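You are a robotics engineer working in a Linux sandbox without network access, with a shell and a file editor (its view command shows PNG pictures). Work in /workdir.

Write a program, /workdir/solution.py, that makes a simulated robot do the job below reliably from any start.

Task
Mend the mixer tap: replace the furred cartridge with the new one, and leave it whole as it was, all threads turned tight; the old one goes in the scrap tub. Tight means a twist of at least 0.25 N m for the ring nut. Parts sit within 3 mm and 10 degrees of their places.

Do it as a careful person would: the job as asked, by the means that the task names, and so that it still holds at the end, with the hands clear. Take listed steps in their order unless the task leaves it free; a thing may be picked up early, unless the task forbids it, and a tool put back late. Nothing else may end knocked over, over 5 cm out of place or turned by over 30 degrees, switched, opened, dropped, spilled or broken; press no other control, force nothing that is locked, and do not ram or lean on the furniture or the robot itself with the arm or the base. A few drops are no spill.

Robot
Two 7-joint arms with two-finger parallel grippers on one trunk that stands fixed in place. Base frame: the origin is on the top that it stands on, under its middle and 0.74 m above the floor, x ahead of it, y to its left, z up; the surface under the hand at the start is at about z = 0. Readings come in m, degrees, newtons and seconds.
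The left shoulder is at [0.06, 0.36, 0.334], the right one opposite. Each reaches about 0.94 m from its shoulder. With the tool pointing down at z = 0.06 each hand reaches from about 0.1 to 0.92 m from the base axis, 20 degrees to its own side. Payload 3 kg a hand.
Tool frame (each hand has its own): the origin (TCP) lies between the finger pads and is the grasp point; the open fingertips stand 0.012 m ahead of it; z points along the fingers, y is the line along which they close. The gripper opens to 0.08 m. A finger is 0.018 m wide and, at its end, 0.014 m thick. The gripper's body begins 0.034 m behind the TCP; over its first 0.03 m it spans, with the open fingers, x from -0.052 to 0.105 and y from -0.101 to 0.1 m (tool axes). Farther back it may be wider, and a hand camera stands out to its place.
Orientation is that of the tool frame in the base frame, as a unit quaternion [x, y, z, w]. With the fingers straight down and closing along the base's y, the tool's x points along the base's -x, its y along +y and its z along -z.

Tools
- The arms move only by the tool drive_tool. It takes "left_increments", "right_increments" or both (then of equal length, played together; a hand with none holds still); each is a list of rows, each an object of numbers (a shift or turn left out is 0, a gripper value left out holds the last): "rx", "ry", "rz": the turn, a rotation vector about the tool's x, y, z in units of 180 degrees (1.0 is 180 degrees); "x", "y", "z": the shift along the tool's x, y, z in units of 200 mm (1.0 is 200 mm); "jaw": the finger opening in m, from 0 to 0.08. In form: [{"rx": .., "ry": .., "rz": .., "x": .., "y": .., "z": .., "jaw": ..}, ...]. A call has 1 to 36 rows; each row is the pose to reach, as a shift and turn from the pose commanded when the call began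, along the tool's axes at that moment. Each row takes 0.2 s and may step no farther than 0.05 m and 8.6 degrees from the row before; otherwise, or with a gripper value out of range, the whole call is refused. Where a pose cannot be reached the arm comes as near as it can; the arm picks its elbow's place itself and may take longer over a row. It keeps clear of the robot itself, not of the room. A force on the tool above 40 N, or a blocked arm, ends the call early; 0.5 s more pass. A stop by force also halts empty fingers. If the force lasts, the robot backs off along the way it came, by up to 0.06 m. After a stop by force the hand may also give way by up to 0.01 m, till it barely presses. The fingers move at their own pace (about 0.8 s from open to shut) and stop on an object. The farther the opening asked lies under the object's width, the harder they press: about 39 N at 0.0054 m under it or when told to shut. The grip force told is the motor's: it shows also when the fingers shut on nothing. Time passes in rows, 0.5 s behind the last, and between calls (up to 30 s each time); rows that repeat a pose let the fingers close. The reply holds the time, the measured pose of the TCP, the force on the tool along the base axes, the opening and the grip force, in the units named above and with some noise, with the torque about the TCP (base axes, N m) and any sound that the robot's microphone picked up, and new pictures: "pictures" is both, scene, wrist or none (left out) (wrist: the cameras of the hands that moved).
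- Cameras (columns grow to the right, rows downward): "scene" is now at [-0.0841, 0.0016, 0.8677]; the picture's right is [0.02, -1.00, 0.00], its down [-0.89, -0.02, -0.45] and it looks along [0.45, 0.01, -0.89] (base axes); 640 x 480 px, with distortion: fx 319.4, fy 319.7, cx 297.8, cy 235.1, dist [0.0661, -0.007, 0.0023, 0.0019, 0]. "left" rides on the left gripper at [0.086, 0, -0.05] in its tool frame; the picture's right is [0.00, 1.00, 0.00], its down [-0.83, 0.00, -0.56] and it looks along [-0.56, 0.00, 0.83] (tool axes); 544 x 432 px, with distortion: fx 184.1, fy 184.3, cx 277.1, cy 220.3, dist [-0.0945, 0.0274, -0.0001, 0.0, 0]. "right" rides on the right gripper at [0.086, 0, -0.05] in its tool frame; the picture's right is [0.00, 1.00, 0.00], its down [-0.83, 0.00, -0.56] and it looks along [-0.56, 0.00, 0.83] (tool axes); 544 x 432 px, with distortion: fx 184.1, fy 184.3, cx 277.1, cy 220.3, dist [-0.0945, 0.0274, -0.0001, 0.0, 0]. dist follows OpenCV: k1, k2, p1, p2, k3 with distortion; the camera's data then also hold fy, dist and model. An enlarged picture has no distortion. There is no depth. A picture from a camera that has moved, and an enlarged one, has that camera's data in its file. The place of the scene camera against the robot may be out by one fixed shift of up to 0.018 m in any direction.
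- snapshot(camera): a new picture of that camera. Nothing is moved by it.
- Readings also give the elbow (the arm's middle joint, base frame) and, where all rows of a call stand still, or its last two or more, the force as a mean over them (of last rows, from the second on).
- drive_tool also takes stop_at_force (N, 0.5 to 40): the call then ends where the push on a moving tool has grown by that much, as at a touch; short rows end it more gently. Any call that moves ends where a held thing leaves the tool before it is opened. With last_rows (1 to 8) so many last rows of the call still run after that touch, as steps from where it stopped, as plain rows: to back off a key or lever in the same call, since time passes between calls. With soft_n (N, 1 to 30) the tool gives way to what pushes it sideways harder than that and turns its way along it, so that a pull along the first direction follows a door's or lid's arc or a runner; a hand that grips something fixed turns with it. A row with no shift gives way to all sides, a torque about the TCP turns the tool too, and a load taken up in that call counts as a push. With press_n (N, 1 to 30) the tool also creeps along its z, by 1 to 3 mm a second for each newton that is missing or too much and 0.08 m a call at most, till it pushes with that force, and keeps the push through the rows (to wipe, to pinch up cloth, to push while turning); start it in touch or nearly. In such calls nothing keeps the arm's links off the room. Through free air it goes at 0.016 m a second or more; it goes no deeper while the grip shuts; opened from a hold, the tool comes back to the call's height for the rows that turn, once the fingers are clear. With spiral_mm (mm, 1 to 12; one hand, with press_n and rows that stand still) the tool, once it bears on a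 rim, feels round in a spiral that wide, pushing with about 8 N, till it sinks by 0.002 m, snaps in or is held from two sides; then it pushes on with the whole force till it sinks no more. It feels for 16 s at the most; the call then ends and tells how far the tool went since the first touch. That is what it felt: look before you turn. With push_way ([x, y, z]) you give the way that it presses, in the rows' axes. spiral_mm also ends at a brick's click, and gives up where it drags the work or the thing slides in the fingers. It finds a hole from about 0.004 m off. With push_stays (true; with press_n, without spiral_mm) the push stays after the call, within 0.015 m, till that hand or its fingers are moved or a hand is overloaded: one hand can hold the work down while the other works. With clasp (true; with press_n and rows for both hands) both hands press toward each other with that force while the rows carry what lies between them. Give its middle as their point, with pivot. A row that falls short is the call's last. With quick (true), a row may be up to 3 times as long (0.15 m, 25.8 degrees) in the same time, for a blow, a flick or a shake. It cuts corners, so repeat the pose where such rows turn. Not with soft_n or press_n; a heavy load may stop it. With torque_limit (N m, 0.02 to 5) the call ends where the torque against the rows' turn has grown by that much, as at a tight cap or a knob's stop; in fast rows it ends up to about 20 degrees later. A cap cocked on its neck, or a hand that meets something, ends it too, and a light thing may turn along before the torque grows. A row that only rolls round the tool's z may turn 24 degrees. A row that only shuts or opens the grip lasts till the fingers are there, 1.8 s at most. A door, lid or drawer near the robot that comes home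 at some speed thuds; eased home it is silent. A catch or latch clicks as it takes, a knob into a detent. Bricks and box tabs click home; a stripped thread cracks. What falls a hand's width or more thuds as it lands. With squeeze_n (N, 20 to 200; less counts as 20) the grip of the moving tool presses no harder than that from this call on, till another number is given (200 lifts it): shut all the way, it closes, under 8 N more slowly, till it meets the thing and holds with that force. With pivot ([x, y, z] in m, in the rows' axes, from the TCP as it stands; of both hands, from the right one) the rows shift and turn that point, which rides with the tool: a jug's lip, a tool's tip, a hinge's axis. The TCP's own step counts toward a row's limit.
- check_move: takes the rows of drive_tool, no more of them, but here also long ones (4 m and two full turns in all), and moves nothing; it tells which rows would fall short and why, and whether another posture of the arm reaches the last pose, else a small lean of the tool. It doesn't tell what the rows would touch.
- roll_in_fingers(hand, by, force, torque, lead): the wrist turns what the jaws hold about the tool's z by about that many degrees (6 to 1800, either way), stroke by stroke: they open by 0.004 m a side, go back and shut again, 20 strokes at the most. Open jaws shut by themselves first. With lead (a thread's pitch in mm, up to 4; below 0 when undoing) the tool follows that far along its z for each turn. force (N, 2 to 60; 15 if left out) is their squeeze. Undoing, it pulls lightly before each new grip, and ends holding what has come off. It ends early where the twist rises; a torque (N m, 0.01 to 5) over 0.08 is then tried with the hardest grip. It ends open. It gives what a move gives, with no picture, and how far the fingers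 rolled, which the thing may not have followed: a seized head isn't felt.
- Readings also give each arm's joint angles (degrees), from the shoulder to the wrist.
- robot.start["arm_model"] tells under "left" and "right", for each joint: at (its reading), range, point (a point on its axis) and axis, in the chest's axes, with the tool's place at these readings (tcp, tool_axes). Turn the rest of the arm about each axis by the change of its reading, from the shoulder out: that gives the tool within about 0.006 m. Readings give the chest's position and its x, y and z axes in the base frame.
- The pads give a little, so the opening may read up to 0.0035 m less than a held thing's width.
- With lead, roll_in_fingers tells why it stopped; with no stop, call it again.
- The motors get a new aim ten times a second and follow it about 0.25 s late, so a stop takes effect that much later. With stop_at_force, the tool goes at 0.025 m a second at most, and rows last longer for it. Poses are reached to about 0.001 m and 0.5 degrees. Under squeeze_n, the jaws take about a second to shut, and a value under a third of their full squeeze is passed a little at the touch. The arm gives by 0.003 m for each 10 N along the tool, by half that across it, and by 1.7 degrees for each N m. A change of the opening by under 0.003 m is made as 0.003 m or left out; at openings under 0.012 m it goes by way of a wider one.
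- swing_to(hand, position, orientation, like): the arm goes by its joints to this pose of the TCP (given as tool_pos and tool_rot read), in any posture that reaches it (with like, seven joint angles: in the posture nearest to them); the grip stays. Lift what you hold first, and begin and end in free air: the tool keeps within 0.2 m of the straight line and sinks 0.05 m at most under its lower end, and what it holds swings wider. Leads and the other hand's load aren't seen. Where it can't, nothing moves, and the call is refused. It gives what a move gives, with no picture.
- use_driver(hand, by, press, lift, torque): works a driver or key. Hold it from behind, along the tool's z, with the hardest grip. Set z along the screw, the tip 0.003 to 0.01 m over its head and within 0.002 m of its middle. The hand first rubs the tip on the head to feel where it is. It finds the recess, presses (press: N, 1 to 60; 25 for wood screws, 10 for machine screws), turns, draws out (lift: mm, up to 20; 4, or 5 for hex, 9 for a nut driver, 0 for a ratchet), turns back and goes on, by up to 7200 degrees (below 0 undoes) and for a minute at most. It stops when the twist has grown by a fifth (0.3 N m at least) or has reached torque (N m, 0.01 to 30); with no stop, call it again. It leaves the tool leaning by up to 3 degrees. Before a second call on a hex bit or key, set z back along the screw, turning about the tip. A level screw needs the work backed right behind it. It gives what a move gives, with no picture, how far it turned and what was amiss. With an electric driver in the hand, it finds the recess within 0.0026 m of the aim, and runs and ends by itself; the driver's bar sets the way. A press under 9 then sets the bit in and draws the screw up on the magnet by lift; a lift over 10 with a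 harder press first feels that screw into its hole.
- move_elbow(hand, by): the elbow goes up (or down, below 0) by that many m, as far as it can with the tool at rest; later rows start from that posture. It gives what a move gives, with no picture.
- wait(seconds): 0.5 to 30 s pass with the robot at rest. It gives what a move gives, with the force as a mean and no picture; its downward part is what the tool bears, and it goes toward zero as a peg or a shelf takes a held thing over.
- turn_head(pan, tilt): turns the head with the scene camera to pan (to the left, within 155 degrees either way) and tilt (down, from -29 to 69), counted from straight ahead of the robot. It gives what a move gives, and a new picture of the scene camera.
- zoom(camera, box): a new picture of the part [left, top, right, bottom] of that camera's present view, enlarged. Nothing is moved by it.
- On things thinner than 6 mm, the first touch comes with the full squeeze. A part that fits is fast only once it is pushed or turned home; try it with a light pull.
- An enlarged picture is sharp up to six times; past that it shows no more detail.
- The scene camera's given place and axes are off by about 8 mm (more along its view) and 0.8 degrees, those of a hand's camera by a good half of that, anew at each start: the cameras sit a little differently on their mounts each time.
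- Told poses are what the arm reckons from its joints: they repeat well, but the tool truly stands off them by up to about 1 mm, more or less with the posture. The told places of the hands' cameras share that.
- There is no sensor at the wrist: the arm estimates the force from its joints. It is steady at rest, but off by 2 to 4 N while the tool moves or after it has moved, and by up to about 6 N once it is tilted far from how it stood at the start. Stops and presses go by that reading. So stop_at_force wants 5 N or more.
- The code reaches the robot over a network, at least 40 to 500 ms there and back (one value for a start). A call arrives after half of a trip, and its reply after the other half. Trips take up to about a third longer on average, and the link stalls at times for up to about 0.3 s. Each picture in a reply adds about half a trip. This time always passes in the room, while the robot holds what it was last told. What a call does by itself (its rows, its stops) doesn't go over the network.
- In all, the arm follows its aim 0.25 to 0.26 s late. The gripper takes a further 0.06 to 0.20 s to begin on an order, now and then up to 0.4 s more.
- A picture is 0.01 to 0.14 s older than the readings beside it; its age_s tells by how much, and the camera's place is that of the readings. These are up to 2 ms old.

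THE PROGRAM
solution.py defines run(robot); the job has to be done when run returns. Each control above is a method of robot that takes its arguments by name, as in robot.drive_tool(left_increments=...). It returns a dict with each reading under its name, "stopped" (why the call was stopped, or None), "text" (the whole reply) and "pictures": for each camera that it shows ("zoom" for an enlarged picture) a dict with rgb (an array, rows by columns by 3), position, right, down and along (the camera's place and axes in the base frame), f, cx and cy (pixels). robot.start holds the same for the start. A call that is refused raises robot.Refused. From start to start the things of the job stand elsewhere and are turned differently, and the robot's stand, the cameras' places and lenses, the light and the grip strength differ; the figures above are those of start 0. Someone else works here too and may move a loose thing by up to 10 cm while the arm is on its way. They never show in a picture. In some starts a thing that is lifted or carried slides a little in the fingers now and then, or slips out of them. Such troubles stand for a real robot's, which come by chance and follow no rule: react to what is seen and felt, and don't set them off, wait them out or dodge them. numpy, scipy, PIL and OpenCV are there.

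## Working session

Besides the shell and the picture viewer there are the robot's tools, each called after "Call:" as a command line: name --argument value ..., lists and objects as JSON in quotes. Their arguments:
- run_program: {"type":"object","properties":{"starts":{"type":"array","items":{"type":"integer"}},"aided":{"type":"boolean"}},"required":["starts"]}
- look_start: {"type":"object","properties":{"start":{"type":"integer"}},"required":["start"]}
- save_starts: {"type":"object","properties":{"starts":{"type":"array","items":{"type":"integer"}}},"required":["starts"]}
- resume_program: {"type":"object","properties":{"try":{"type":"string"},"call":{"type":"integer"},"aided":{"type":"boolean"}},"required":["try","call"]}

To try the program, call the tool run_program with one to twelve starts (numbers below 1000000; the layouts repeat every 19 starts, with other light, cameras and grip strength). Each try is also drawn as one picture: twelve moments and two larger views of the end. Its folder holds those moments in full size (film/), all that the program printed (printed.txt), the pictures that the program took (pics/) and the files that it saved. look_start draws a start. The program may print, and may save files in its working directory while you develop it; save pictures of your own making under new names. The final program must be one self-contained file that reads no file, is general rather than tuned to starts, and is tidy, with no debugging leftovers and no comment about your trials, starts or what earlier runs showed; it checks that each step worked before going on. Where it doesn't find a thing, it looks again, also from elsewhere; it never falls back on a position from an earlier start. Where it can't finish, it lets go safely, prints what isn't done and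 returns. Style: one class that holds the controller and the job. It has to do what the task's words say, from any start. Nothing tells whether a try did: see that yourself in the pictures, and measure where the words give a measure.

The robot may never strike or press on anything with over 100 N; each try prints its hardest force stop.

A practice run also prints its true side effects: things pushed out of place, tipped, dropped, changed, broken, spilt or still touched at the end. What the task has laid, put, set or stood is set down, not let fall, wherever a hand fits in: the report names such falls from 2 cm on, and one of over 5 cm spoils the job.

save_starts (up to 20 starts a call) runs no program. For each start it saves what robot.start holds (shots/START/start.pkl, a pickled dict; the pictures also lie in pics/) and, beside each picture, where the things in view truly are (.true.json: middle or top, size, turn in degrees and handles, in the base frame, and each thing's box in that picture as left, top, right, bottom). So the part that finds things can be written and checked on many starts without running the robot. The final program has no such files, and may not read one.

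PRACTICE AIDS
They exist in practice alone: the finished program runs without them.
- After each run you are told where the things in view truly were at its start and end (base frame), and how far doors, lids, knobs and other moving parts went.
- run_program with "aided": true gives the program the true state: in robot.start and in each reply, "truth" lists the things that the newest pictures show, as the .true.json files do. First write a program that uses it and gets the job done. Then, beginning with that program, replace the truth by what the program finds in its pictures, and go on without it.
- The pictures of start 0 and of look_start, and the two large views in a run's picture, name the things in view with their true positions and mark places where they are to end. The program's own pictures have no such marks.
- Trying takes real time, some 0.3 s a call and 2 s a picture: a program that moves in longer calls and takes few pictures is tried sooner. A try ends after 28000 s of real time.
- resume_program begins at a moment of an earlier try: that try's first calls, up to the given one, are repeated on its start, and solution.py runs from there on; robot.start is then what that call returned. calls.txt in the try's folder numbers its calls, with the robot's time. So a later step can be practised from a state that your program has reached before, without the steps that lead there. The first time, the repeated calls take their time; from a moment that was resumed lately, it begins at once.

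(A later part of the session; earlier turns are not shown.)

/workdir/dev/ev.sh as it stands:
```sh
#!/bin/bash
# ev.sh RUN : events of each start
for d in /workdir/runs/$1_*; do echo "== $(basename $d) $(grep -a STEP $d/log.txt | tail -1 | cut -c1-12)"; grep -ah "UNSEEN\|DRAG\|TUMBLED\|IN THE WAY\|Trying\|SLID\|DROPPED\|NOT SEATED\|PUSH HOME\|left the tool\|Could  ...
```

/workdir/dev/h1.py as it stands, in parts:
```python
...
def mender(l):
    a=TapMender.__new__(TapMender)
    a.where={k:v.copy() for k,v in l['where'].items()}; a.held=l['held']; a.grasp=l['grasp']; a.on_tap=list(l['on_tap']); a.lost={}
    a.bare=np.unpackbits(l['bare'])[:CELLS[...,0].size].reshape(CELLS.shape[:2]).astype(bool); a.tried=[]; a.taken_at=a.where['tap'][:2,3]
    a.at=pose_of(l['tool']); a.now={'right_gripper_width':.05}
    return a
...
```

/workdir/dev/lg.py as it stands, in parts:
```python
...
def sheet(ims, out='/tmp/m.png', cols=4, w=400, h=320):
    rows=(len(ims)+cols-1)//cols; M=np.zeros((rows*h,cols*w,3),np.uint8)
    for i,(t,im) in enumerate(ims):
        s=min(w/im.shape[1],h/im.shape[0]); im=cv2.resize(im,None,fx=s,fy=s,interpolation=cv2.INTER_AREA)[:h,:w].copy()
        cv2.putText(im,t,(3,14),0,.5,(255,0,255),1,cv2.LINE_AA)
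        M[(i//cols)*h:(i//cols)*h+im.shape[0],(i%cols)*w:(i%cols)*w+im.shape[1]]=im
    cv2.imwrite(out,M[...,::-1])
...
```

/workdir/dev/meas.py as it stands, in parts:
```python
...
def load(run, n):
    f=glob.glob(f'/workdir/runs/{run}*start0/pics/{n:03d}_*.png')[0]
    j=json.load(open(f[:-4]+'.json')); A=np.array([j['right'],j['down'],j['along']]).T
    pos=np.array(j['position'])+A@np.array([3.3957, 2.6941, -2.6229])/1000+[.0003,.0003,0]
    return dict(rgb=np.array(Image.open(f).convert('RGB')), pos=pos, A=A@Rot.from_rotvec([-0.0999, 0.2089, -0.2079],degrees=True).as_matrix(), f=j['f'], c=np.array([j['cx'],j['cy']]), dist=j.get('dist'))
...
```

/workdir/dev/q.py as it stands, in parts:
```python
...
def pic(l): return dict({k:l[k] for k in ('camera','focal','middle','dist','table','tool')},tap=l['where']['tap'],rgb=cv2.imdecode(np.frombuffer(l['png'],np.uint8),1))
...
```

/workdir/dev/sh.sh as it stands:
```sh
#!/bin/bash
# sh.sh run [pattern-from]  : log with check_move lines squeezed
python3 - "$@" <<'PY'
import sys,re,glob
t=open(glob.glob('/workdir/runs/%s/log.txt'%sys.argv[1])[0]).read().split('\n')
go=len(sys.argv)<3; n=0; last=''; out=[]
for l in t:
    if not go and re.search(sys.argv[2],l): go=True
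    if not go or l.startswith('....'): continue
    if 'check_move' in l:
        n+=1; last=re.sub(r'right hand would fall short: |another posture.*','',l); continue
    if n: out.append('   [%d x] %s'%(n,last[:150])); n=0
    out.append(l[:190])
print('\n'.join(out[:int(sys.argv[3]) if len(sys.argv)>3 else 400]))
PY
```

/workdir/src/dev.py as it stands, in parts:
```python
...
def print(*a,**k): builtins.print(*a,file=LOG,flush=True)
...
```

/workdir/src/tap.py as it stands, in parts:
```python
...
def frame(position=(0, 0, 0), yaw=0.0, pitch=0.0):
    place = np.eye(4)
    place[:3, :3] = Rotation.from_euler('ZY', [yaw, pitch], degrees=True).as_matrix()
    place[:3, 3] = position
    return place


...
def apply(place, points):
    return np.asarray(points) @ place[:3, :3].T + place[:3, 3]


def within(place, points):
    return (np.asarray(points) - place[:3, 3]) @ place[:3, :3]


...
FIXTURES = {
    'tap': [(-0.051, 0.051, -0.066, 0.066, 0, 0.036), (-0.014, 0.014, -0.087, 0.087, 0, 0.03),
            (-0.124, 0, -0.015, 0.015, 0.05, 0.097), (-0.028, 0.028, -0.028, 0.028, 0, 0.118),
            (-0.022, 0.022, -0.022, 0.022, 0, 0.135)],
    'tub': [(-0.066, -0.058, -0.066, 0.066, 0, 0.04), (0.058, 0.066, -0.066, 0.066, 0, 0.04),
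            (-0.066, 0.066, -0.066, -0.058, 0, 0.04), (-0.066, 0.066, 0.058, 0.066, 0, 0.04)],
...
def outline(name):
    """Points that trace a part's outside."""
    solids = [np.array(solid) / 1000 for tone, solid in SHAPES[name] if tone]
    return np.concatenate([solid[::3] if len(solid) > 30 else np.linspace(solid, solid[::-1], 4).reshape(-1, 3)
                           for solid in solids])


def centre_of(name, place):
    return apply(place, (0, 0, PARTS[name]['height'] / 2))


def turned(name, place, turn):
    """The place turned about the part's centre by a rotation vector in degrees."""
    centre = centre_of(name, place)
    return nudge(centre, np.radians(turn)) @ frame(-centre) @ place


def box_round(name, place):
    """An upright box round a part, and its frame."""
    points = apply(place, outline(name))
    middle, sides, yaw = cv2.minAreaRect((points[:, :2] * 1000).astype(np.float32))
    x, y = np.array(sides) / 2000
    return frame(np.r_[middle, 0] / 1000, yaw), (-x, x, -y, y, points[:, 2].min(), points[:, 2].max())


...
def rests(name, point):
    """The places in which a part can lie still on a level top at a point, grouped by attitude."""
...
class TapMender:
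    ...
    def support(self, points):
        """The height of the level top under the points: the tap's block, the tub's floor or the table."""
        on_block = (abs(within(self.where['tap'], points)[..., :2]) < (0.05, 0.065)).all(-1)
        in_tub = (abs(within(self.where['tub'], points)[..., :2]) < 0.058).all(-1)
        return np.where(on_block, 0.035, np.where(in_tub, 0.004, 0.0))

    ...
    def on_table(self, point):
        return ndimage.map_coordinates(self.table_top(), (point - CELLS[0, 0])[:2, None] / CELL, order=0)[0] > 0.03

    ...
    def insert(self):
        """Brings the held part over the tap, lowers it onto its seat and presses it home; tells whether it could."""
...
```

```bash
cd /workdir; cp src/tap_v3.py solution.py; dev/ev.sh 050 150
```

```text
== 050_start229  989.4 #517 
 490.9 #267   SHIFTED tub ((0.308, -0.241, 0.02), 26.0) ((0.311, -0.251, 0.02), 21.0)
 493.0 #268   DROPPED ('old cartridge', 'set_down') [ 0.349  -0.0018  0.2054  5.3413 -0.0459]
Trying again: the old cartridge slipped out of the fingers.
 547.6 #298   SHIFTED tub ((0.311, -0.251, 0.02), 21.0) ((0.311, -0.252, 0.02), 21.0)
 549.0 #299   SHIFTED tub ((0.311, -0.252, 0.02), 21.0) ((0.312, -0.253, 0.02), 21.0)
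 567.7 #310   SLID 0.7 [0.  0.1 0.2] [1.4 0.3 0. ]
1033.5 #545   SHIFTED tub ((0.312, -0.253, 0.02), 21.0) ((0.312, -0.262, 0.02), 18.0)
1035.7 #546   DROPPED ('dome', 'insert') [ 0.3567 -0.0336  0.2112 -0.3343 -0.0955]
Trying again: the dome slipped out of the fingers.
1102.8 #586   SLID 1.1 [ 0.6 -0.4 -1.3] [ 0.  -2.1 -0. ]
Trying again: the arm was stopped on its way: out of reach.
Trying again: the arm was stopped on its way: out of reach.
Trying again: the arm was stopped on its way: out of reach.
Trying again: the arm was stopped on its way: out of reach.
Trying again: the arm was stopped on its way: out of reach.
Trying again: the arm was stopped on its way: out of reach.
Trying again: the arm was stopped on its way: out of reach.
Trying again: the arm was stopped on its way: out of reach.
Trying again: the arm was stopped on its way: out of reach.
Trying again: the arm was stopped on its way: out of reach.
Trying again: the arm was stopped on its way: out of reach.
Could not fit the dome: the arm was stopped on its way: out of reach. Not done: fit the dome, fit the ring, fit the adapter, fit the handle, leave the
== 050_start235  347.9 #229 
  88.1 #74   SLID 0.6 [0.1 0.1 0.1] [0.  0.5 0.3]
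 372.4 #246   DROPPED ('old cartridge', 'set_down') [ 0.3005 -0.0418  0.1104 29.5957  0.0014]
Trying again: the old cartridge slipped out of the fingers.
 400.2 #268   DRAG old cartridge 0 []
Trying again: the fingers cannot get at the old cartridge.
 408.2 #273   DRAG old cartridge 0 []
Trying again: the fingers cannot get at the old cartridge.
 415.8 #278   DRAG old cartridge 0 []
Trying again: the fingers cannot get at the old cartridge.
 424.4 #283   DRAG old cartridge 0 []
Trying again: the fingers cannot get at the old cartridge.
 433.3 #288   DRAG old cartridge 0 []
Trying again: the fingers cannot get at the old cartridge.
 442.8 #293   DRAG old cartridge 0 []
Trying again: the fingers cannot get at the old cartridge.
 452.3 #298   DRAG old cartridge 0 []
Trying again: the fingers cannot get at the old cartridge.
 461.5 #303   DRAG old cartridge 0 []
Trying again: the fingers cannot get at the old cartridge.
 470.4 #308   DRAG old cartridge 0 []
Trying again: the fingers cannot get at the old cartridge.
 479.4 #313   DRAG old cartridge 0 []
Trying again: the fingers cannot get at the old cartridge.
 488.2 #318   DRAG old cartridge 0 []
Trying again: the fingers cannot get at the old cartridge.
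Could not scrap the old cartridge: the fingers cannot get at the old cartridge. Not done: scrap the old cartridge, fit the new cartridge, fit the nut,
== 050_start237   65.2 #58 S
  86.0 #76   DROPPED ('handle', 'set_down') [ 0.3484  0.0065  0.1983 -0.74   -0.0512]
Trying again: the handle slipped out of the fingers.
 192.2 #117   DRAG handle 0 []
Trying again: the fingers cannot get at the handle.
 231.7 #126   DRAG handle 0 []
Trying again: the fingers cannot get at the handle.
 271.5 #135   DRAG handle 0 []
Trying again: the fingers cannot get at the handle.
 311.7 #144   DRAG handle 0 []
Trying again: the fingers cannot get at the handle.
 351.3 #153   DRAG handle 0 []
Trying again: the fingers cannot get at the handle.
 390.3 #162   DRAG handle 0 []
Trying again: the fingers cannot get at the handle.
 429.6 #171   DRAG handle 0 []
Trying again: the fingers cannot get at the handle.
 468.9 #180   DRAG handle 0 []
Trying again: the fingers cannot get at the handle.
 508.3 #189   DRAG handle 0 []
Trying again: the fingers cannot get at the handle.
 548.0 #198   DRAG handle 0 []
Trying again: the fingers cannot get at the handle.
 587.8 #207   DRAG handle 0 []
Trying again: the fingers cannot get at the handle.
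Could not take off the handle: the fingers cannot get at the handle. Not done: take off the handle, take off the adapter, take off the ring, take off 
== 050_start238 1698.0 #1134
 197.2 #148   DROPPED ('dome', 'set_down') [ 0.3925 -0.15    0.0719  0.2461  0.1908]
Trying again: the dome slipped out of the fingers.
 535.5 #362   DROPPED ('nut', 'insert') [ 0.4002 -0.0065  0.1671  0.5111 -0.001 ]
Trying again: the nut slipped out of the fingers.
Trying again: the arm was stopped on its way: out of reach.
== 050_start239 1433.4 #901 
 197.8 #140   DROPPED ('dome', 'set_down') [  0.3677  -0.0139   0.0961 101.2085  -0.1934]
Trying again: the dome slipped out of the fingers.
 248.2 #176       drive_tool stopped in row 8 : the held thing left the tool; the commanded pose is now the measured one z 0.0727 F [1.7, 0.2, 0.7] w 
Trying again: the dome slipped out of the fingers.
 271.4 #192   DRAG dome 1361 [(np.float64(-0.086), array([ 0.4309, -0.0827,  0.0707, 90.    , -0.    ]), array([0.  , 0.06, 0.  ]), np.float64(0.0)), 
 375.3 #236   SLID 0.6 [-0.   0.2  0.7] [-0.   0.7  0. ]
 614.1 #363   DROPPED ('nut', 'set_down') [  0.3823  -0.0024   0.1523 133.0222  -0.    ]
Trying again: the nut slipped out of the fingers.
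 630.1 #378   IN THE WAY new cartridge of nut
 715.0 #432       drive_tool stopped in row 4 : the held thing left the tool; the commanded pose is now the measured one z 0.068 F [0.0, 1.3, 0.8] w 0
Trying again: the nut slipped out of the fingers.
 783.8 #478   SLID 1.0 [-0.2 -0.4 -0. ] [-0.   1.5  0. ]
 790.3 #485   SLID 1.8 [-6.7 -0.1  3.9] [0.  0.1 0. ]
 885.6 #559   SLID 1.9 [-0.3  0.1  0.5] [-0.  -0.4 -9.3]
Trying again: the nut is no longer where it was.
1309.0 #808   SLID 1.3 [-0.   0.1  1.3] [-0.  -0.4  0. ]
== 050_start240 1264.5 #753 
 426.3 #237       drive_tool stopped in row 5 : the held thing left the tool; the commanded pose is now the measured one z 0.2073 F [1.4, 0.6, -1.3] w
Trying again: the old cartridge slipped out of the fingers.
 515.5 #297   SLID 1.8 [ 0.  -0.   1.2] [ 0.1  0.  -4.5]
 791.2 #434   SHIFTED leaflet ((0.58, 0.042, 0.133), -97.0) ((0.581, 0.042, 0.133), -97.0)
 793.1 #435   DROPPED ('dome', 'insert') [ 0.3909 -0.1116  0.0768  0.3717 -0.0509]
Trying again: the dome slipped out of the fingers.
 968.9 #551   DROPPED ('adapter', 'insert') [ 0.3376 -0.0328  0.0679 -0.4562  0.0573]
Trying again: the adapter slipped out of the fingers.
1037.2 #596   SLID 0.8 [ 0.  -0.  -0.6] [ 0.  -0.7  0. ]
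Trying again: the arm was stopped on its way: out of reach.
1048.4 #605   SLID 1.2 [-0.1 -1.   0.2] [-0.   1.4 -0. ]
1061.4 #613   SLID 2.2 [-8.1  0.9  7.3] [  0.  -15.4  -0. ]
1068.9 #620   SLID 0.6 [-0.3  0.2 -1.2] [-0.   6.8  0. ]
1124.0 #659   SLID 2.0 [-3.8 -0.5  6.7] [-0.  10.3  0. ]
== 050_start241 1005.8 #692 
 120.0 #97   DROPPED ('adapter', 'set_down') [ 0.3896 -0.1539  0.1073  0.2054 -0.1766]
Trying again: the adapter slipped out of the fingers.
 144.0 #117   IN THE WAY new cartridge of adapter
 217.1 #170   SLID 24.5 [-12.4   0.2 -12.7] [ -0. -22.  -0.]
 221.0 #175   SLID 4.9 [-37.6  -0.3  15.8] [ 0.  -3.7  0. ]
 225.9 #180   SLID 17.5 [26.1 -0.6  6.7] [ 0.   5.8 -0. ]
 230.6 #185   SLID 18.1 [-14.6   0.9 -11.2] [ 0.  -2.1  0. ]
Trying again: there is no place to set the adapter down.
 237.1 #192   SLID 1.7 [-5.  -1.6  2.2] [ 0.   0.1 -0. ]
 240.7 #197   SLID 0.7 [-6.5 -0.3  2.8] [-0.  0. -0.]
 252.7 #205   GRASP UNSEEN
 522.2 #365   DROPPED ('old cartridge', 'set_down') [ 0.2221 -0.0635  0.1102 55.313   0.2035]
Trying again: the old cartridge slipped out of the fingers.
== 050_start242 1423.9 #859 
  83.2 #76   DROPPED ('handle', 'set_down') [ 0.2787  0.0974  0.2114 23.2651  0.0859]
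Trying again: the handle slipped out of the fingers.
 153.4 #120   SLID 3.3 [-0.2  0.6  0.5] [6.4 1.4 8.9]
 668.6 #349   DROPPED ('ring', 'set_down') [ 0.3224  0.0649  0.1813 45.7496  0.001 ]
Trying again: the ring slipped out of the fingers.
 842.5 #453       drive_tool heard: thud | stopped in row 7 : the held thing left the tool; the commanded pose is now the measured one z 0.2017 F [0.3
Trying again: the nut slipped out of the fingers.
1302.0 #769       drive_tool stopped in row 7 : the held thing left the tool; the commanded pose is now the measured one z 0.0917 F [-0.7, 0.6, -2.0] 
Trying again: the adapter slipped out of the fingers.
== 050_start243 1393.7 #807 
 403.2 #238   SHIFTED tub ((0.154, -0.136, 0.02), 35.0) ((0.152, -0.137, 0.02), 36.0)
 405.1 #239   DROPPED ('old cartridge', 'set_down') [ 0.21   -0.0696  0.1098 48.813  14.9611]
Trying again: the old cartridge slipped out of the fingers.
 431.2 #258   IN THE WAY dome of old cartridge
 483.4 #290   DRAG old cartridge 573 [(np.float64(-0.087), array([  0.1761,  -0.0258,   0.0486, 240.    ,  15.    ]), array([-0.03 ,  0.052,  0.   ]),
 651.9 #378   SLID 1.1 [-0.   0.2  0.1] [-1.6 -1.  -0.1]
 658.2 #384   SLID 1.2 [ 0.  -0.3  0. ] [0.6 1.1 0. ]
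 664.2 #390   SLID 1.5 [-0.   0.3  0. ] [-1.9 -1.2 -0.1]
 739.5 #435   SLID 0.6 [-0.  0.  0.] [-2.3 -0.   0. ]
 788.4 #465   DROPPED ('new cartridge', 'insert') [  0.3955   0.1351   0.2054 133.2151   0.0434]
Trying again: the new cartridge slipped out of the fingers.
 890.2 #519   SLID 0.5 [-0.3  0.1  0.3] [-0.  -0.4  0.1]
== 050_start244  118.4 #83 S
 139.7 #98   DROPPED ('adapter', 'set_down') [ 0.308   0.0157  0.1524 37.7426  0.1431]
Trying again: the adapter slipped out of the fingers.
 172.4 #124   IN THE WAY new cartridge of adapter
 208.3 #145       drive_tool stopped in row 4 : the held thing left the tool; the commanded pose is now the measured one z 0.1783 F [0.0, 1.0, -1.4] w
Trying again: the new cartridge slipped out of the fingers.
 245.3 #174   DRAG adapter 0 []
Trying again: the fingers cannot get at the adapter.
 272.3 #183   DRAG adapter 0 []
Trying again: the fingers cannot get at the adapter.
 299.8 #192   DRAG adapter 0 []
Trying again: the fingers cannot get at the adapter.
 329.4 #201   DRAG adapter 0 []
Trying again: the fingers cannot get at the adapter.
 355.8 #210   DRAG adapter 0 []
Trying again: the fingers cannot get at the adapter.
 383.2 #219   DRAG adapter 0 []
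Trying again: the fingers cannot get at the adapter.
 413.5 #228   DRAG adapter 0 []
Trying again: the fingers cannot get at the adapter.
 444.4 #237   DRAG adapter 0 []
Trying again: the fingers cannot get at the adapter.
 473.5 #246   DRAG adapter 0 []
Trying again: the fingers cannot get at the adapter.
 499.6 #255   DRAG adapter 0 []
Trying again: the fingers cannot get at the adapter.
Could not take off the adapter: the fingers cannot get at the adapter. Not done: take off the adapter, take off the ring, take off the dome, take off 
== 050_start245 1283.5 #715 
 448.1 #251   DROPPED ('old cartridge', 'set_down') [ 0.3321  0.051   0.1496 23.7807  4.9999]
Trying again: the old cartridge slipped out of the fingers.
 504.4 #273   IN THE WAY handle of old cartridge
 731.7 #417   DROPPED ('new cartridge', 'insert') [ 0.3658 -0.2985  0.1041  0.3983  0.0229]
Trying again: the new cartridge slipped out of the fingers.
== 050_start246  987.1 #636 
 143.1 #109       drive_tool heard: thud | stopped in row 8 : the held thing left the tool; the commanded pose is now the measured one z 0.1522 F [0.2
Trying again: the ring slipped out of the fingers.
 351.9 #223   DROPPED ('nut', 'set_down') [ 0.4344 -0.2444  0.1319 51.2764  0.0824]
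Trying again: the nut slipped out of the fingers.
 444.4 #292   SHIFTED tub ((0.131, -0.062, 0.02), -3.0) ((0.129, -0.062, 0.02), -2.0)
 446.3 #293   DROPPED ('new cartridge', 'insert') [  0.2562  -0.0139   0.113  200.2688   0.0039]
Trying again: the new cartridge slipped out of the fingers.
  TUMBLED ring [0.255 0.1   0.16 ] q 0.11 [0.2548 0.1006 0.1769] tilt 7
  TUMBLED ring [0.2548 0.05   0.055 ] q 0.12 [0.2758 0.0374 0.0847] tilt 87
  TUMBLED ring [0.2553 0.15   0.055 ] q 0.12 [0.2784 0.166  0.03  ] tilt 80
Trying again: the ring is nowhere to be seen.
 609.4 #405   SHIFTED tub ((0.129, -0.062, 0.02), -2.0) ((0.128, -0.062, 0.02), -2.0)
 611.2 #407   SHIFTED tub ((0.128, -0.062, 0.02), -2.0) ((0.127, -0.062, 0.02), -2.0)
 612.7 #408   SHIFTED tub ((0.127, -0.062, 0.02), -2.0) ((0.127, -0.062, 0.02), -1.0)
 623.7 #416   SLID 1.0 [ 0.   0.2 -0.3] [-1.5  0.2  0.4]
 629.5 #423   SLID 0.6 [ 0.  -0.   0.1] [-0.  0.  0.]
 737.2 #495   SLID 1.1 [ 0.  -0.   1.2] [0.  0.2 0. ]
 993.6 #640   DRAG ring 0 []
Trying again: the fingers cannot get at the ring.
1001.5 #645   DRAG ring 0 []
Trying again: the fingers cannot get at the ring.
1009.7 #650   DRAG ring 0 []
Trying again: the fingers cannot get at the ring.
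1018.5 #655   DRAG ring 0 []
Trying again: the fingers cannot get at the ring.
1027.0 #660   DRAG ring 0 []
Trying again: the fingers cannot get at the ring.
1035.2 #665   DRAG ring 0 []
Trying again: the fingers cannot get at the ring.
1043.2 #670   DRAG ring 0 []
Trying again: the fingers cannot get at the ring.
1051.2 #675   DRAG ring 0 []
Trying again: the fingers cannot get at the ring.
1059.3 #680   DRAG ring 0 []
Trying again: the fingers cannot get at the ring.
1067.7 #685   DRAG ring 0 []
Trying again: the fingers cannot get at the ring.
1075.8 #690   DRAG ring 0 []
Trying again: the fingers cannot get at the ring.
1083.6 #695   DRAG ring 0 []
Trying again: the fingers cannot get at the ring.
Could not fit the ring: the fingers cannot get at the ring. Not done: fit the ring, fit the adapter, fit the handle, leave the old cartridge in the tu
```

```bash
cd /workdir; cat > dev/k3.py <<'E'
import sys,time; sys.path.insert(0,'/workdir/dev')
from h1 import *
cases=[('050_start235',273,'old cartridge'),('050_start237',126,'handle'),('050_start244',183,'adapter'),('050_start246',645,'ring')]
ims=[]
for run,call,name in cases:
    L=load(run); ls=[l for l in L if l['call']<=call]; l=[l for l in ls if name in l['where']]; 
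    last=ls[-1]; print(run,last['call'],name in last['where'],last['truth'].get(name))
    im=pic(last)['rgb']; ims.append((run,im))
    w=[l for l in ls if l['dist'] is not None][-1]; ims.append(('wide %d'%w['call'],pic(w)['rgb']))
sheet(ims,cols=4,w=480,h=384)
E
python dev/k3.py; for s in 235 237 244 246; do grep -a "inspect" runs/050_start$s/log.txt | tail -1 | cut -c1-200; done
```

```text
050_start235 273 False {'name': 'furred cartridge', 'centre': [0.302, -0.08, 0.017], 'size': [0.035, 0.037, 0.079], 'yaw': 51.0, 'tilt': 90, 'foot_top_z': [-0.007, 0.041]}
050_start237 126 False {'name': 'mixer handle', 'centre': [0.201, 0.091, 0.015], 'size': [0.046, 0.119, 0.036], 'yaw': 92.0, 'tilt': 178, 'foot_top_z': [-0.005, 0.036]}
050_start244 183 False {'name': 'stem adapter', 'centre': [0.221, 0.077, 0.008], 'size': [0.015, 0.015, 0.016], 'yaw': 34.0, 'tilt': 90, 'foot_top_z': [0.0, 0.015]}
050_start246 645 False {'name': 'hot stop ring', 'centre': [0.342, 0.037, 0.005], 'size': [0.025, 0.024, 0.01], 'yaw': -44.0, 'tilt': 0, 'foot_top_z': [0.0, 0.01]}
 488.2 #318   inspect old cartridge [ 0.3028 -0.0791  0.    ] [] q 0.78 at [ 0.272  -0.0544  0.0176] yaw 141.8 tilt 90.3 | err [ 0.1  0.  -0.2] yaw 1 tilt 90
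 587.8 #207   inspect handle [0.2388 0.0917 0.    ] [0.52 0.61 0.61] q 0.61 at [0.2392 0.0918 0.0317] yaw -178.2 tilt 178.0 | err [ 1.2 -0.4 -0. ] yaw -0 tilt 178
 499.6 #255   inspect adapter [0.2206 0.0777 0.    ] [0.79 0.72] q 0.72 at [0.2253 0.0711 0.0075] yaw -55.7 tilt 90.0 | err [-0.2  0.7 -0.6] yaw -180 tilt 90
1083.6 #695   inspect ring [0.3424 0.0368 0.    ] [] q 0.94 at [0.3425 0.0368 0.    ] yaw -0.0 tilt 0.0 | err [ 0.5 -0.2  0. ] yaw -46 tilt 0
```

View /tmp/m.png

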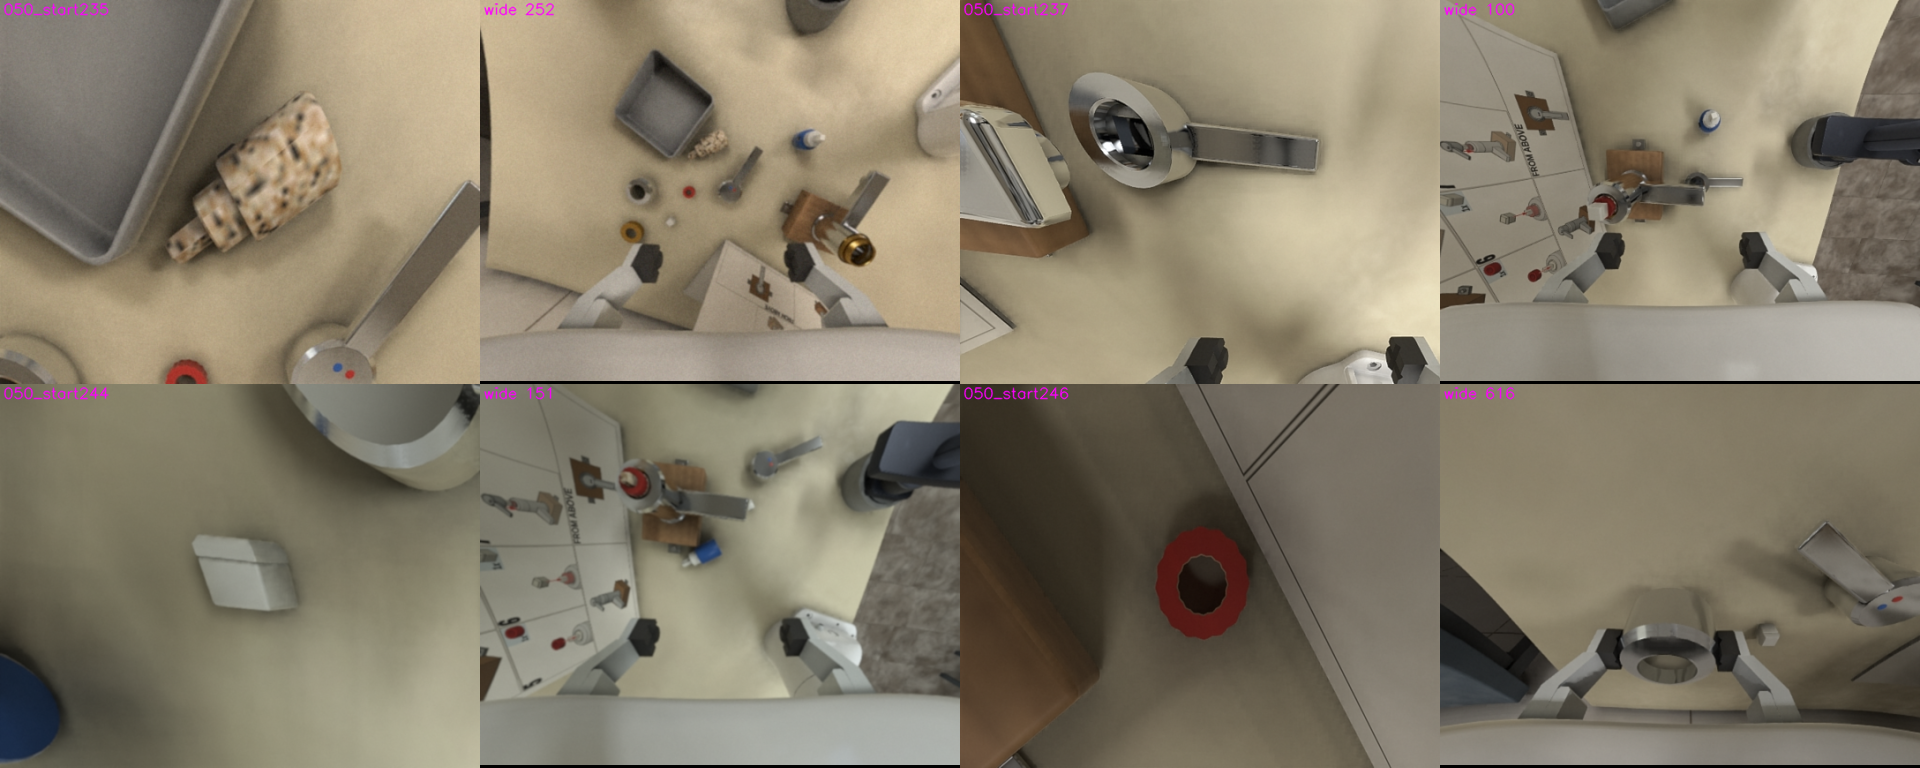

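```bash
cd /workdir; dev/sh.sh 050_start229 "DROPPED \('dome" 50 | cut -c1-230; grep -a -A8 "^58[0-9] \|^59[0-9] " runs/050_start229/joints.txt | head -30 | cut -c1-170
```

```text
1035.7 #546   DROPPED ('dome', 'insert') [ 0.3567 -0.0336  0.2112 -0.3343 -0.0955]
Trying again: the dome slipped out of the fingers.
1044.1 #554   sift dome [[0.255, -0.07], [0.485, 0.125]] [0.65 0.27] -> [([0.264, -0.067, 0.034], 180)]
1061.0 #563   inspect dome [ 0.2643 -0.0675  0.    ] [0.63 0.69] q 0.69 at [ 0.2643 -0.0653  0.034 ] yaw -0.0 tilt 180.0
1061.0 #563   LOSE dome ['pick']
1066.4 #567   inspect dome [ 0.2643 -0.0653  0.    ] [] q 0.75 at [ 0.2645 -0.0655  0.034 ] yaw 0.0 tilt 180.0
1066.4 #567   options dome 126 [[442.744, 0.08, 105.0, -30.0, 0.0], [447.244, 0.08, 120.0, -30.0, 0.0], [482.744, 0.064, 105.0, -30.0, 0.0]]
1066.4 #568   grasp dome [  0.0796 105.     -30.       0.    ] [  0.2645  -0.0655   0.074  105.     -30.    ]
1074.8 #569   POSTURE True drive_tool [110.8, -5.2, -55.7, 162.2, 88.6, 18.9, -135.8] ['pick']
1076.4 #571   look dome q 0.63 at [ 0.264  -0.0661  0.0335] yaw 0.0 tilt 180.0
1085.3 #576   hold dome q 0.74 seen-grasp [-0.1  0.3  0.6] pitch 147.4  err [-0.1  0.9 -0.5] yaw 94 tilt 180
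   [2 x] 1089.5 #582       check_move row 33 (row 33: joint 2, 5 at its end (1 is at the shoulder); short by 0.035 m and 1.0 degrees; 
1101.4 #584   POSTURE False drive_tool [-9.5, 25.4, -5.9, 135.0, -162.2, 39.5, -3.7] ['park', 'set_down']
1102.8 #586   hold dome q 0.67 seen-grasp [-0.5 -0.  -0.1] pitch 149.5  err [ 0.9  1.1 -0.6] yaw 2 tilt 90
1102.8 #586   SLID 1.1 [ 0.6 -0.4 -1.3] [ 0.  -2.1 -0. ]
   [1 x] 1102.8 #588       check_move row 2, 3, 4, 5, 6, 7, 8 (row 2: joint 5 at its end (1 is at the shoulder); short by 0.01 m and 6.0 degrees; 
1119.9 #591   POSTURE True drive_tool [77.5, -93.8, -114.1, 129.5, -163.7, 31.7, -112.4] ['park', 'set_down']
1124.5 #595   hold dome q 0.74 seen-grasp [-1.1  0.4  1.1] pitch 149.9  err [0.7 0.4 0.9] yaw 11 tilt 91
1127.5 #596       drive_tool right hand out of reach, approached as far as the arm can: row 6 (row 6: joint 2, 5 at its end (1 is at the shoulder); short by 0.007 m and 1.0 degrees) z 0.0486
Trying again: the arm was stopped on its way: out of reach.
   [1 x] 1129.3 #599       check_move row 4 (row 4: joint 2, 5 at its end (1 is at the shoulder); short by 0.022 m and 1.0 degrees; 
1139.7 #601   POSTURE False drive_tool [76.0, -69.1, -92.2, 150.0, -124.3, 44.7, -111.7] ['park', 'set_down']
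1142.2 #602   POSTURE True drive_tool [78.3, -91.1, -114.0, 129.6, -163.9, 30.9, -109.7] ['park', 'set_down']
1146.1 #606   hold dome q 0.73 seen-grasp [-1.1  0.4  1.1] pitch 149.8  err [-0.1  0.9  0.6] yaw 12 tilt 91
1149.1 #607       drive_tool right hand out of reach, approached as far as the arm can: row 6 (row 6: joint 2, 5 at its end (1 is at the shoulder); short by 0.007 m and 1.0 degrees) z 0.0483
Trying again: the arm was stopped on its way: out of reach.
   [1 x] 1150.9 #610       check_move row 4 (row 4: joint 2, 5 at its end (1 is at the shoulder); short by 0.024 m and 1.0 degrees; 
1161.2 #612   POSTURE False drive_tool [75.8, -69.3, -92.1, 150.2, -124.2, 44.9, -112.0] ['park', 'set_down']
1164.1 #613   POSTURE True drive_tool [77.9, -91.7, -113.9, 129.6, -163.7, 31.2, -110.3] ['park', 'set_down']
1167.9 #617   hold dome q 0.73 seen-grasp [-1.   0.5  1.1] pitch 149.8  err [-0.2  1.3  0.5] yaw 11 tilt 91
1171.0 #618       drive_tool right hand out of reach, approached as far as the arm can: row 6 (row 6: joint 2, 5 at its end (1 is at the shoulder); short by 0.007 m and 1.0 degrees) z 0.0487
Trying again: the arm was stopped on its way: out of reach.
   [1 x] 1172.7 #621       check_move row 4 (row 4: joint 2, 5 at its end (1 is at the shoulder); short by 0.024 m and 1.0 degrees; 
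1183.0 #623   POSTURE False drive_tool [75.9, -71.8, -92.1, 150.5, -124.6, 47.1, -113.0] ['park', 'set_down']
1185.6 #624   POSTURE True drive_tool [77.4, -93.0, -114.0, 129.9, -163.7, 31.8, -111.9] ['park', 'set_down']
1189.5 #628   hold dome q 0.74 seen-grasp [-1.   0.5  1.1] pitch 149.8  err [-0.2  0.4  0.7] yaw 11 tilt 91
1192.5 #629       drive_tool right hand out of reach, approached as far as the arm can: row 6 (row 6: joint 2, 5 at its end (1 is at the shoulder); short by 0.007 m and 1.0 degrees) z 0.0494
Trying again: the arm was stopped on its way: out of reach.
   [1 x] 1194.3 #632       check_move row 4 (row 4: joint 2, 5 at its end (1 is at the shoulder); short by 0.024 m and 1.0 degrees; 
1204.7 #634   POSTURE False drive_tool [75.6, -69.2, -92.3, 150.3, -125.1, 44.8, -111.0] ['park', 'set_down']
1208.0 #635   POSTURE True drive_tool [77.8, -92.3, -114.0, 129.8, -163.8, 31.3, -110.8] ['park', 'set_down']
1212.6 #639   hold dome q 0.72 seen-grasp [-0.9  0.5  1.1] pitch 149.8  err [-0.2  1.   0.5] yaw 12 tilt 91
1215.6 #640       drive_tool right hand out of reach, approached as far as the arm can: row 6 (row 6: joint 2, 5 at its end (1 is at the shoulder); short by 0.007 m and 1.0 degrees) z 0.0487
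Trying again: the arm was stopped on its way: out of reach.
   [1 x] 1217.4 #643       check_move row 4 (row 4: joint 2, 5 at its end (1 is at the shoulder); short by 0.024 m and 1.0 degrees; 
1227.7 #645   POSTURE False drive_tool [75.8, -69.4, -92.2, 150.1, -124.1, 44.8, -112.2] ['park', 'set_down']
1230.2 #646   POSTURE True drive_tool [77.9, -92.0, -114.1, 129.5, -164.2, 31.0, -110.6] ['park', 'set_down']
1234.1 #650   hold dome q 0.73 seen-grasp [-1.   0.4  1.2] pitch 149.7  err [-0.2  0.8  0.5] yaw 11 tilt 91
1237.2 #651       drive_tool right hand out of reach, approached as far as the arm can: row 6 (row 6: joint 2, 5 at its end (1 is at the shoulder); short by 0.007 m and 1.0 degrees) z 0.0495
Trying again: the arm was stopped on its way: out of reach.
584 drive [-9.5, 25.4, -5.9, 135.0, -162.2, 39.5, -3.7] [0.5805, -0.5295, 0.0694] 150 elbow [0.21 0.02 0.58] park/set_down
585 drive [-9.4, 25.5, -5.9, 135.0, -162.0, 39.5, -3.8] [0.5805, -0.5295, 0.0683] 150 elbow [0.21 0.02 0.58] park/set_down
590 drive [19.3, -15.9, -10.7, 161.8, -35.8, 10.4, -137.6] [0.4811, -0.2584, 0.229] -180 elbow [-0.01 -0.02  0.66] park/set_down
591 drive [77.5, -93.8, -114.1, 129.5, -163.7, 31.7, -112.4] [0.6115, -0.4837, 0.0698] -180 elbow [ 0.08 -0.31  0.28] park/set_down
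592 move_ [77.5, -93.9, -114.2, 129.5, -163.8, 31.7, -112.4] [0.6115, -0.4833, 0.0693] -180 elbow [ 0.08 -0.31  0.28] park/set_down
593 drive [77.1, -93.4, -114.0, 129.8, -163.4, 31.4, -112.4] [0.6098, -0.4861, 0.0722] -180 elbow [ 0.07 -0.31  0.28] park/set_down
594 drive [77.1, -93.4, -114.0, 129.8, -163.4, 31.4, -112.4] [0.6098, -0.486, 0.0723] -180 elbow [ 0.07 -0.31  0.28] park/set_down
596 drive [75.8, -99.0, -115.9, 127.9, -164.3, 31.5, -117.5] [0.6095, -0.4872, 0.0486] -180 elbow [ 0.07 -0.31  0.25] park/set_down
597 drive [77.1, -94.3, -114.3, 129.5, -163.0, 31.7, -113.6] [0.6101, -0.4845, 0.0676] -180 elbow [ 0.07 -0.31  0.28] 
601 drive [76.0, -69.1, -92.2, 150.0, -124.3, 44.7, -111.7] [0.5558, -0.388, 0.2051] -180 elbow [ 0.03 -0.31  0.44] park/set_down
602 drive [78.3, -91.1, -114.0, 129.6, -163.9, 30.9, -109.7] [0.6105, -0.4858, 0.0729] -180 elbow [ 0.08 -0.31  0.3 ] park/set_down
603 move_ [78.2, -91.0, -114.0, 129.7, -163.9, 31.0, -109.7] [0.6101, -0.4855, 0.0733] -180 elbow [ 0.08 -0.31  0.3 ] park/set_down
604 drive [77.9, -92.1, -114.0, 129.8, -163.7, 31.4, -110.9] [0.61, -0.4844, 0.072] -180 elbow [ 0.08 -0.31  0.29] park/set_down
605 drive [77.9, -92.1, -114.0, 129.8, -163.7, 31.4, -110.9] [0.61, -0.4845, 0.072] -180 elbow [ 0.08 -0.31  0.29] park/set_down
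607 drive [76.1, -99.0, -115.8, 128.0, -164.3, 32.0, -117.5] [0.6104, -0.4849, 0.0483] -180 elbow [ 0.07 -0.31  0.25] park/set_down
608 drive [76.9, -94.7, -114.4, 129.5, -163.6, 31.8, -113.8] [0.6098, -0.4851, 0.0675] -180 elbow [ 0.07 -0.31  0.27] 
612 drive [75.8, -69.3, -92.1, 150.2, -124.2, 44.9, -112.0] [0.555, -0.3886, 0.205] -180 elbow [ 0.02 -0.31  0.44] park/set_down
```

```bash
cd /workdir; cat dev/g1.py; cat dev/g2.py | head -40; cat dev/h2.py; grep -a "out of reach" -B6 runs/050_start238/log.txt runs/050_start240/log.txt | cut -c1-330
```

```text
import sys,time; sys.path.insert(0,'/workdir/dev')
from f1 import *
F=pickle.load(open('/tmp/fits.pkl','rb'))
def mender(i):
    s=S[i]; l=s['close'][0]; name=s['name']
    m=TapMender.__new__(TapMender); m.held=None; m.on_tap=[n for n in l['on_tap'] if n!='nut' or name!='old cartridge']; m.tried=[]
    m.where={k:v for k,v in l['where'].items() if k in FIXTURES or k in m.on_tap or (k=='new cartridge')}; m.where[name]=F[i]
    return m,name
if __name__=='__main__':
  for i in F:
    m,name=mender(i); t=time.time(); G=m.grasps(name); t=time.time()-t; P=F[i]; o=m.in_the_way(name,G)
    if o: G=m.grasps(name,[o])
    def d(g):
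        pose=m.grasp_pose(name,P,*g[2:]); gr=squeezed(name,np.linalg.inv(tool_frame(pose))@P)[0]; L=landing(name,gr)
        return 'cost %.0f turn %d lean %d shift %.0f op %.0f yaw %.0f gap %.0f land %.0f tilt %.0f'%(g[0],g[2],g[3],g[4]*1000,g[1]*1000,pose[3]-bearing(pose),m.gap(pose,g[1],[name,o])*1000,L[0],tilt_of(tool_frame([0,0,0,0,L[0]])@gr))
    print(i,name,'tilt %d'%tilt_of(P),centre_of(name,P).round(2),len(G),d(G[0]) if G else 'NONE','MOVE '+o if o else '','%.1fs'%t)
import sys,time; sys.path.insert(0,'/workdir/dev')
from g1 import *
for i in (6,28,29,30,35,41,43,55,57):
    m,name=mender(i); l=S[i]['close'][0]; m.bare=np.ones(CELLS.shape[:2],bool); G=m.grasps(name); P=F[i]
    print(i,name,'tilt %.0f'%tilt_of(P),'tap',within(m.where['tap'],centre_of(name,P)),'tub',within(m.where['tub'],centre_of(name,P)),'axis in tub',(np.linalg.inv(m.where['tub'])@P)[:3,2],np.round(G[:1],3))
    if not G or G[0][0]>900:
        D=m.drags(name); print('   drags',len(D),D[:1])
        if D:
            m.where[name]=frame(D[0][2])@P; G=m.grasps(name); print('  after: grasps',len(G),np.round(G[:1],3).tolist())
import sys,itertools,time; sys.path.insert(0,'/workdir/dev')
from h1 import *
import os
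if not os.path.exists('/tmp/nutstates.pkl'):
    S=[]
    for d in sorted(glob.glob('/workdir/runs/0[34]*_start*/log.pkl')):
        run=d.split('/')[-2]
        if int(run[:3])<36: continue
        L=pickle.load(open(d,'rb'))
        c=[l for l in L if l['held']=='nut' and 'watch' in l['tag'] and 'old cartridge' in l['on_tap'] and 'bare' in l]
        if c: S.append((run,{k:v for k,v in c[-1].items() if k!='png'}))
    pickle.dump(S,open('/tmp/nutstates.pkl','wb'))
S=pickle.load(open('/tmp/nutstates.pkl','rb'))
S=[s for s in S if len(s[1]["bare"])==4304]
for run,l in sorted(S,key=lambda s:int(s[0].split('start')[1])%19):
    a=mender(l); t=time.time(); P=list(itertools.islice(a.free_spots(),40))
    print(int(run.split('start')[1])%19,run,len(P),P[0][[0,1,3]].round(2) if P else '', '%.1fs'%(time.time()-t),flush=True)
runs/050_start238/log.txt- 737.8 #500   inspect nut [ 0.4506 -0.2705  0.    ] [0.87 0.79] q 0.79 at [ 0.4505 -0.2714  0.0145] yaw -0.0 tilt 180.0 | err [ 0.5 -0.4  0.3] yaw 135 tilt 180
runs/050_start238/log.txt- 737.8 #500   LOSE nut ['pick']
runs/050_start238/log.txt- 741.7 #504   inspect nut [ 0.4505 -0.2714  0.    ] [] q 0.86 at [ 0.4501 -0.2715  0.0145] yaw -0.0 tilt 180.0 | err [ 0.1 -0.5  0.3] yaw 135 tilt 180
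runs/050_start238/log.txt- 741.7 #504   options nut 640 [[415.319, 0.072, -15.0, -30.0, 0.0], [415.319, 0.072, -165.0, -30.0, 0.0], [415.319, 0.072, 45.0, -30.0, 0.0]]
runs/050_start238/log.txt- 741.7 #505   grasp nut [  0.0724 -15.     -30.       0.    ] [  0.4501  -0.2715   0.0559 -15.     -30.    ]
runs/050_start238/log.txt- 753.6 #510   look nut q 0.82 at [ 0.4501 -0.2715  0.0148] yaw -0.0 tilt 180.0 | err [ 0.1 -0.5  0.5] yaw 135 tilt 180
runs/050_start238/log.txt: 756.6 #512       drive_tool right hand out of reach, approached as far as the arm can: row 5 (row 5: joint 6 at its end (1 is at the shoulder); short by 0.004 m and 0.0 degrees) z 0.0356 F [-0.8, 0.6, 1.0] w 0.072
runs/050_start238/log.txt:Trying again: the arm was stopped on its way: out of reach.
--
runs/050_start240/log.txt-1016.4 #580   POSTURE False move_elbow [91.5, 21.1, -57.8, 144.8, -68.6, 2.7, 112.2] ['pick']
runs/050_start240/log.txt-1018.9 #583   look adapter q 0.58 at [ 0.4537 -0.0753  0.0073] yaw -170.3 tilt 90.0 | err [ 4.6  0.1 -0.7] yaw -0 tilt 90
runs/050_start240/log.txt-1025.1 #587   hold adapter q 0.35 seen-grasp [-2.5 -0.5  1.1] pitch 123.1  err [ 0.5 -0.1 -0.7] yaw 2 tilt 90
runs/050_start240/log.txt-1028.9 #592       check_move right hand would fall short: row 12 (row 12: joint 6 at its end (1 is at the shoulder); short by 0.041 m and 0.0 degrees; another posture of the arm reaches the last pose) z 0.0524 F [0.6, -1.4, -3.7] w 0.015
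runs/050_start240/log.txt-1037.2 #596   hold adapter q 0.55 seen-grasp [ 1.8 -0.  -1.7] pitch 119.3  err [ 0.5  0.1 -0.3] yaw 2 tilt 87
runs/050_start240/log.txt-1037.2 #596   SLID 0.8 [ 0.  -0.  -0.6] [ 0.  -0.7  0. ]
runs/050_start240/log.txt:1039.5 #597       drive_tool right hand out of reach, approached as far as the arm can: row 3 (row 3: joint 6 at its end (1 is at the shoulder); short by 0.006 m and 1.0 degrees) z 0.0513 F [1.8, 1.0, -1.5] w 0.015
runs/050_start240/log.txt:Trying again: the arm was stopped on its way: out of reach.
```

```bash
cd /workdir; ls runs | grep -E "^04[4-9]" | tr '\n' ' '; cat > dev/b1.py <<'E'
"""builds /tmp/bench.pkl: dropped parts at random near the tap, in real states"""
import sys,time; sys.path.insert(0,'/workdir/dev')
from h1 import *
rng=np.random.default_rng(0); states=[]
for d in sorted(glob.glob('/workdir/runs/04[68]_start*/log.pkl')):
    L=pickle.load(open(d,'rb')); seen={}
    for l in L:
        if l['held'] and 'watch' in l['tag'] and not l['lost']:
            seen.setdefault((l['held'],'insert' in l['tag']),{k:v for k,v in l.items() if k!='png'})
    states+=[(d.split('/')[-2],s) for s in seen.values()]
print(len(states),sorted({int(r.split('start')[1])%19 for r,_ in states}))
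SOLID={'tap':[(-0.05,0.05,-0.065,0.065,0,0.035),(-0.014,0.014,-0.087,0.087,0,0.03),(-0.124,0,-0.015,0.015,0.06,0.097),(-0.025,0.025,-0.025,0.025,0,0.135)]}
cases=[]
while len(cases)<600:
    run,l=states[rng.integers(len(states))]; a=mender(l); name=a.held; a.held=None; tap=a.where['tap']
    if name=='new cartridge' or name=='old cartridge': pass
    t=rng.uniform(0,.2); h=np.radians(rng.normal(-90,30))
    p=np.r_[tap[:2,3]+t*np.array([np.cos(h),np.sin(h)])+rng.normal(0,.06,2),0]
    p[2]=a.support(p); G=rests(name,p); g=G[rng.integers(len(G))]; P=g[rng.integers(len(g))]
    if len(g)==1: P=turned(name,P,(0,0,rng.uniform(0,360)))
    pts=apply(P,outline(name)); ok=a.on_table(p)
    for n,W in a.where.items():
        for W2,b in ([(W,b) for b in SOLID.get(n,FIXTURES[n])] if n in FIXTURES else [box_round(n,W)]):
            q=within(W2,pts); b=np.reshape(b,(3,2))
            if ((q>b[:,0]-[0,0,.001])&(q<b[:,1]-[0,0,.001])).all(1).any(): ok=False
    if ok: cases.append((run,l,name,P))
real=[('050_start235',273,'old cartridge'),('050_start237',126,'handle'),('050_start244',183,'adapter'),('050_start246',645,'ring')]
P={'old cartridge':frame([0.272,-0.0544,0.0176],141.8,-90.3),'handle':frame([0.2392,0.0918,0.0317],-178.2,178),'adapter':frame([0.2253,0.0711,0.0075],-55.7,-90),'ring':frame([0.3425,0.0368,0])}
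for run,call,name in real[::-1]:
    l=[l for l in load(run) if l['call']<=call][-1]; l={k:v for k,v in l.items() if k!='png'}; print(name,centre_of(name,P[name]),l['truth'][name]['centre'],list(l['where']))
    cases.insert(0,(run,l,name,P[name]))
pickle.dump(cases,open('/tmp/bench.pkl','wb'))
E
python dev/b1.py
```

```text
044_start300 044_start301 044_start302 044_start303 044_start304 044_start305 044_start306 044_start307 044_start308 044_start309 044_start310 044_start311 045_start306 045_start308 045_start310 045_start311 046_start308 047_start308 048_start308 048_start320 048_start321 048_start322 048_start323 048_start324 048_start325 048_start326 048_start327 048_start341 048_start343 048_start346 049_start210 049_start222 049_start226 049_start229 049_start231 049_start232 049_start233 049_start234 049_start235 049_start236 049_start237 049_start238 155 [0, 1, 2, 3, 4, 16, 17, 18]
ring [0.3425 0.0368 0.005 ] [0.342, 0.037, 0.005] ['leaflet', 'tub', 'tap', 'wall', 'handle', 'adapter', 'old cartridge', 'new cartridge', 'nut', 'dome']
adapter [0.2208 0.0777 0.0075] [0.221, 0.077, 0.008] ['leaflet', 'tub', 'tap', 'old cartridge', 'nut', 'dome', 'ring', 'wall', 'handle', 'new cartridge']
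handle [0.2387 0.0918 0.0162] [0.201, 0.091, 0.015] ['leaflet', 'tub', 'tap', 'old cartridge', 'nut', 'dome', 'ring', 'adapter', 'wall', 'new cartridge']
old cartridge [ 0.303  -0.0788  0.0174] [0.302, -0.08, 0.017] ['leaflet', 'tub', 'tap', 'wall', 'new cartridge', 'handle', 'adapter', 'ring', 'dome', 'nut']
```

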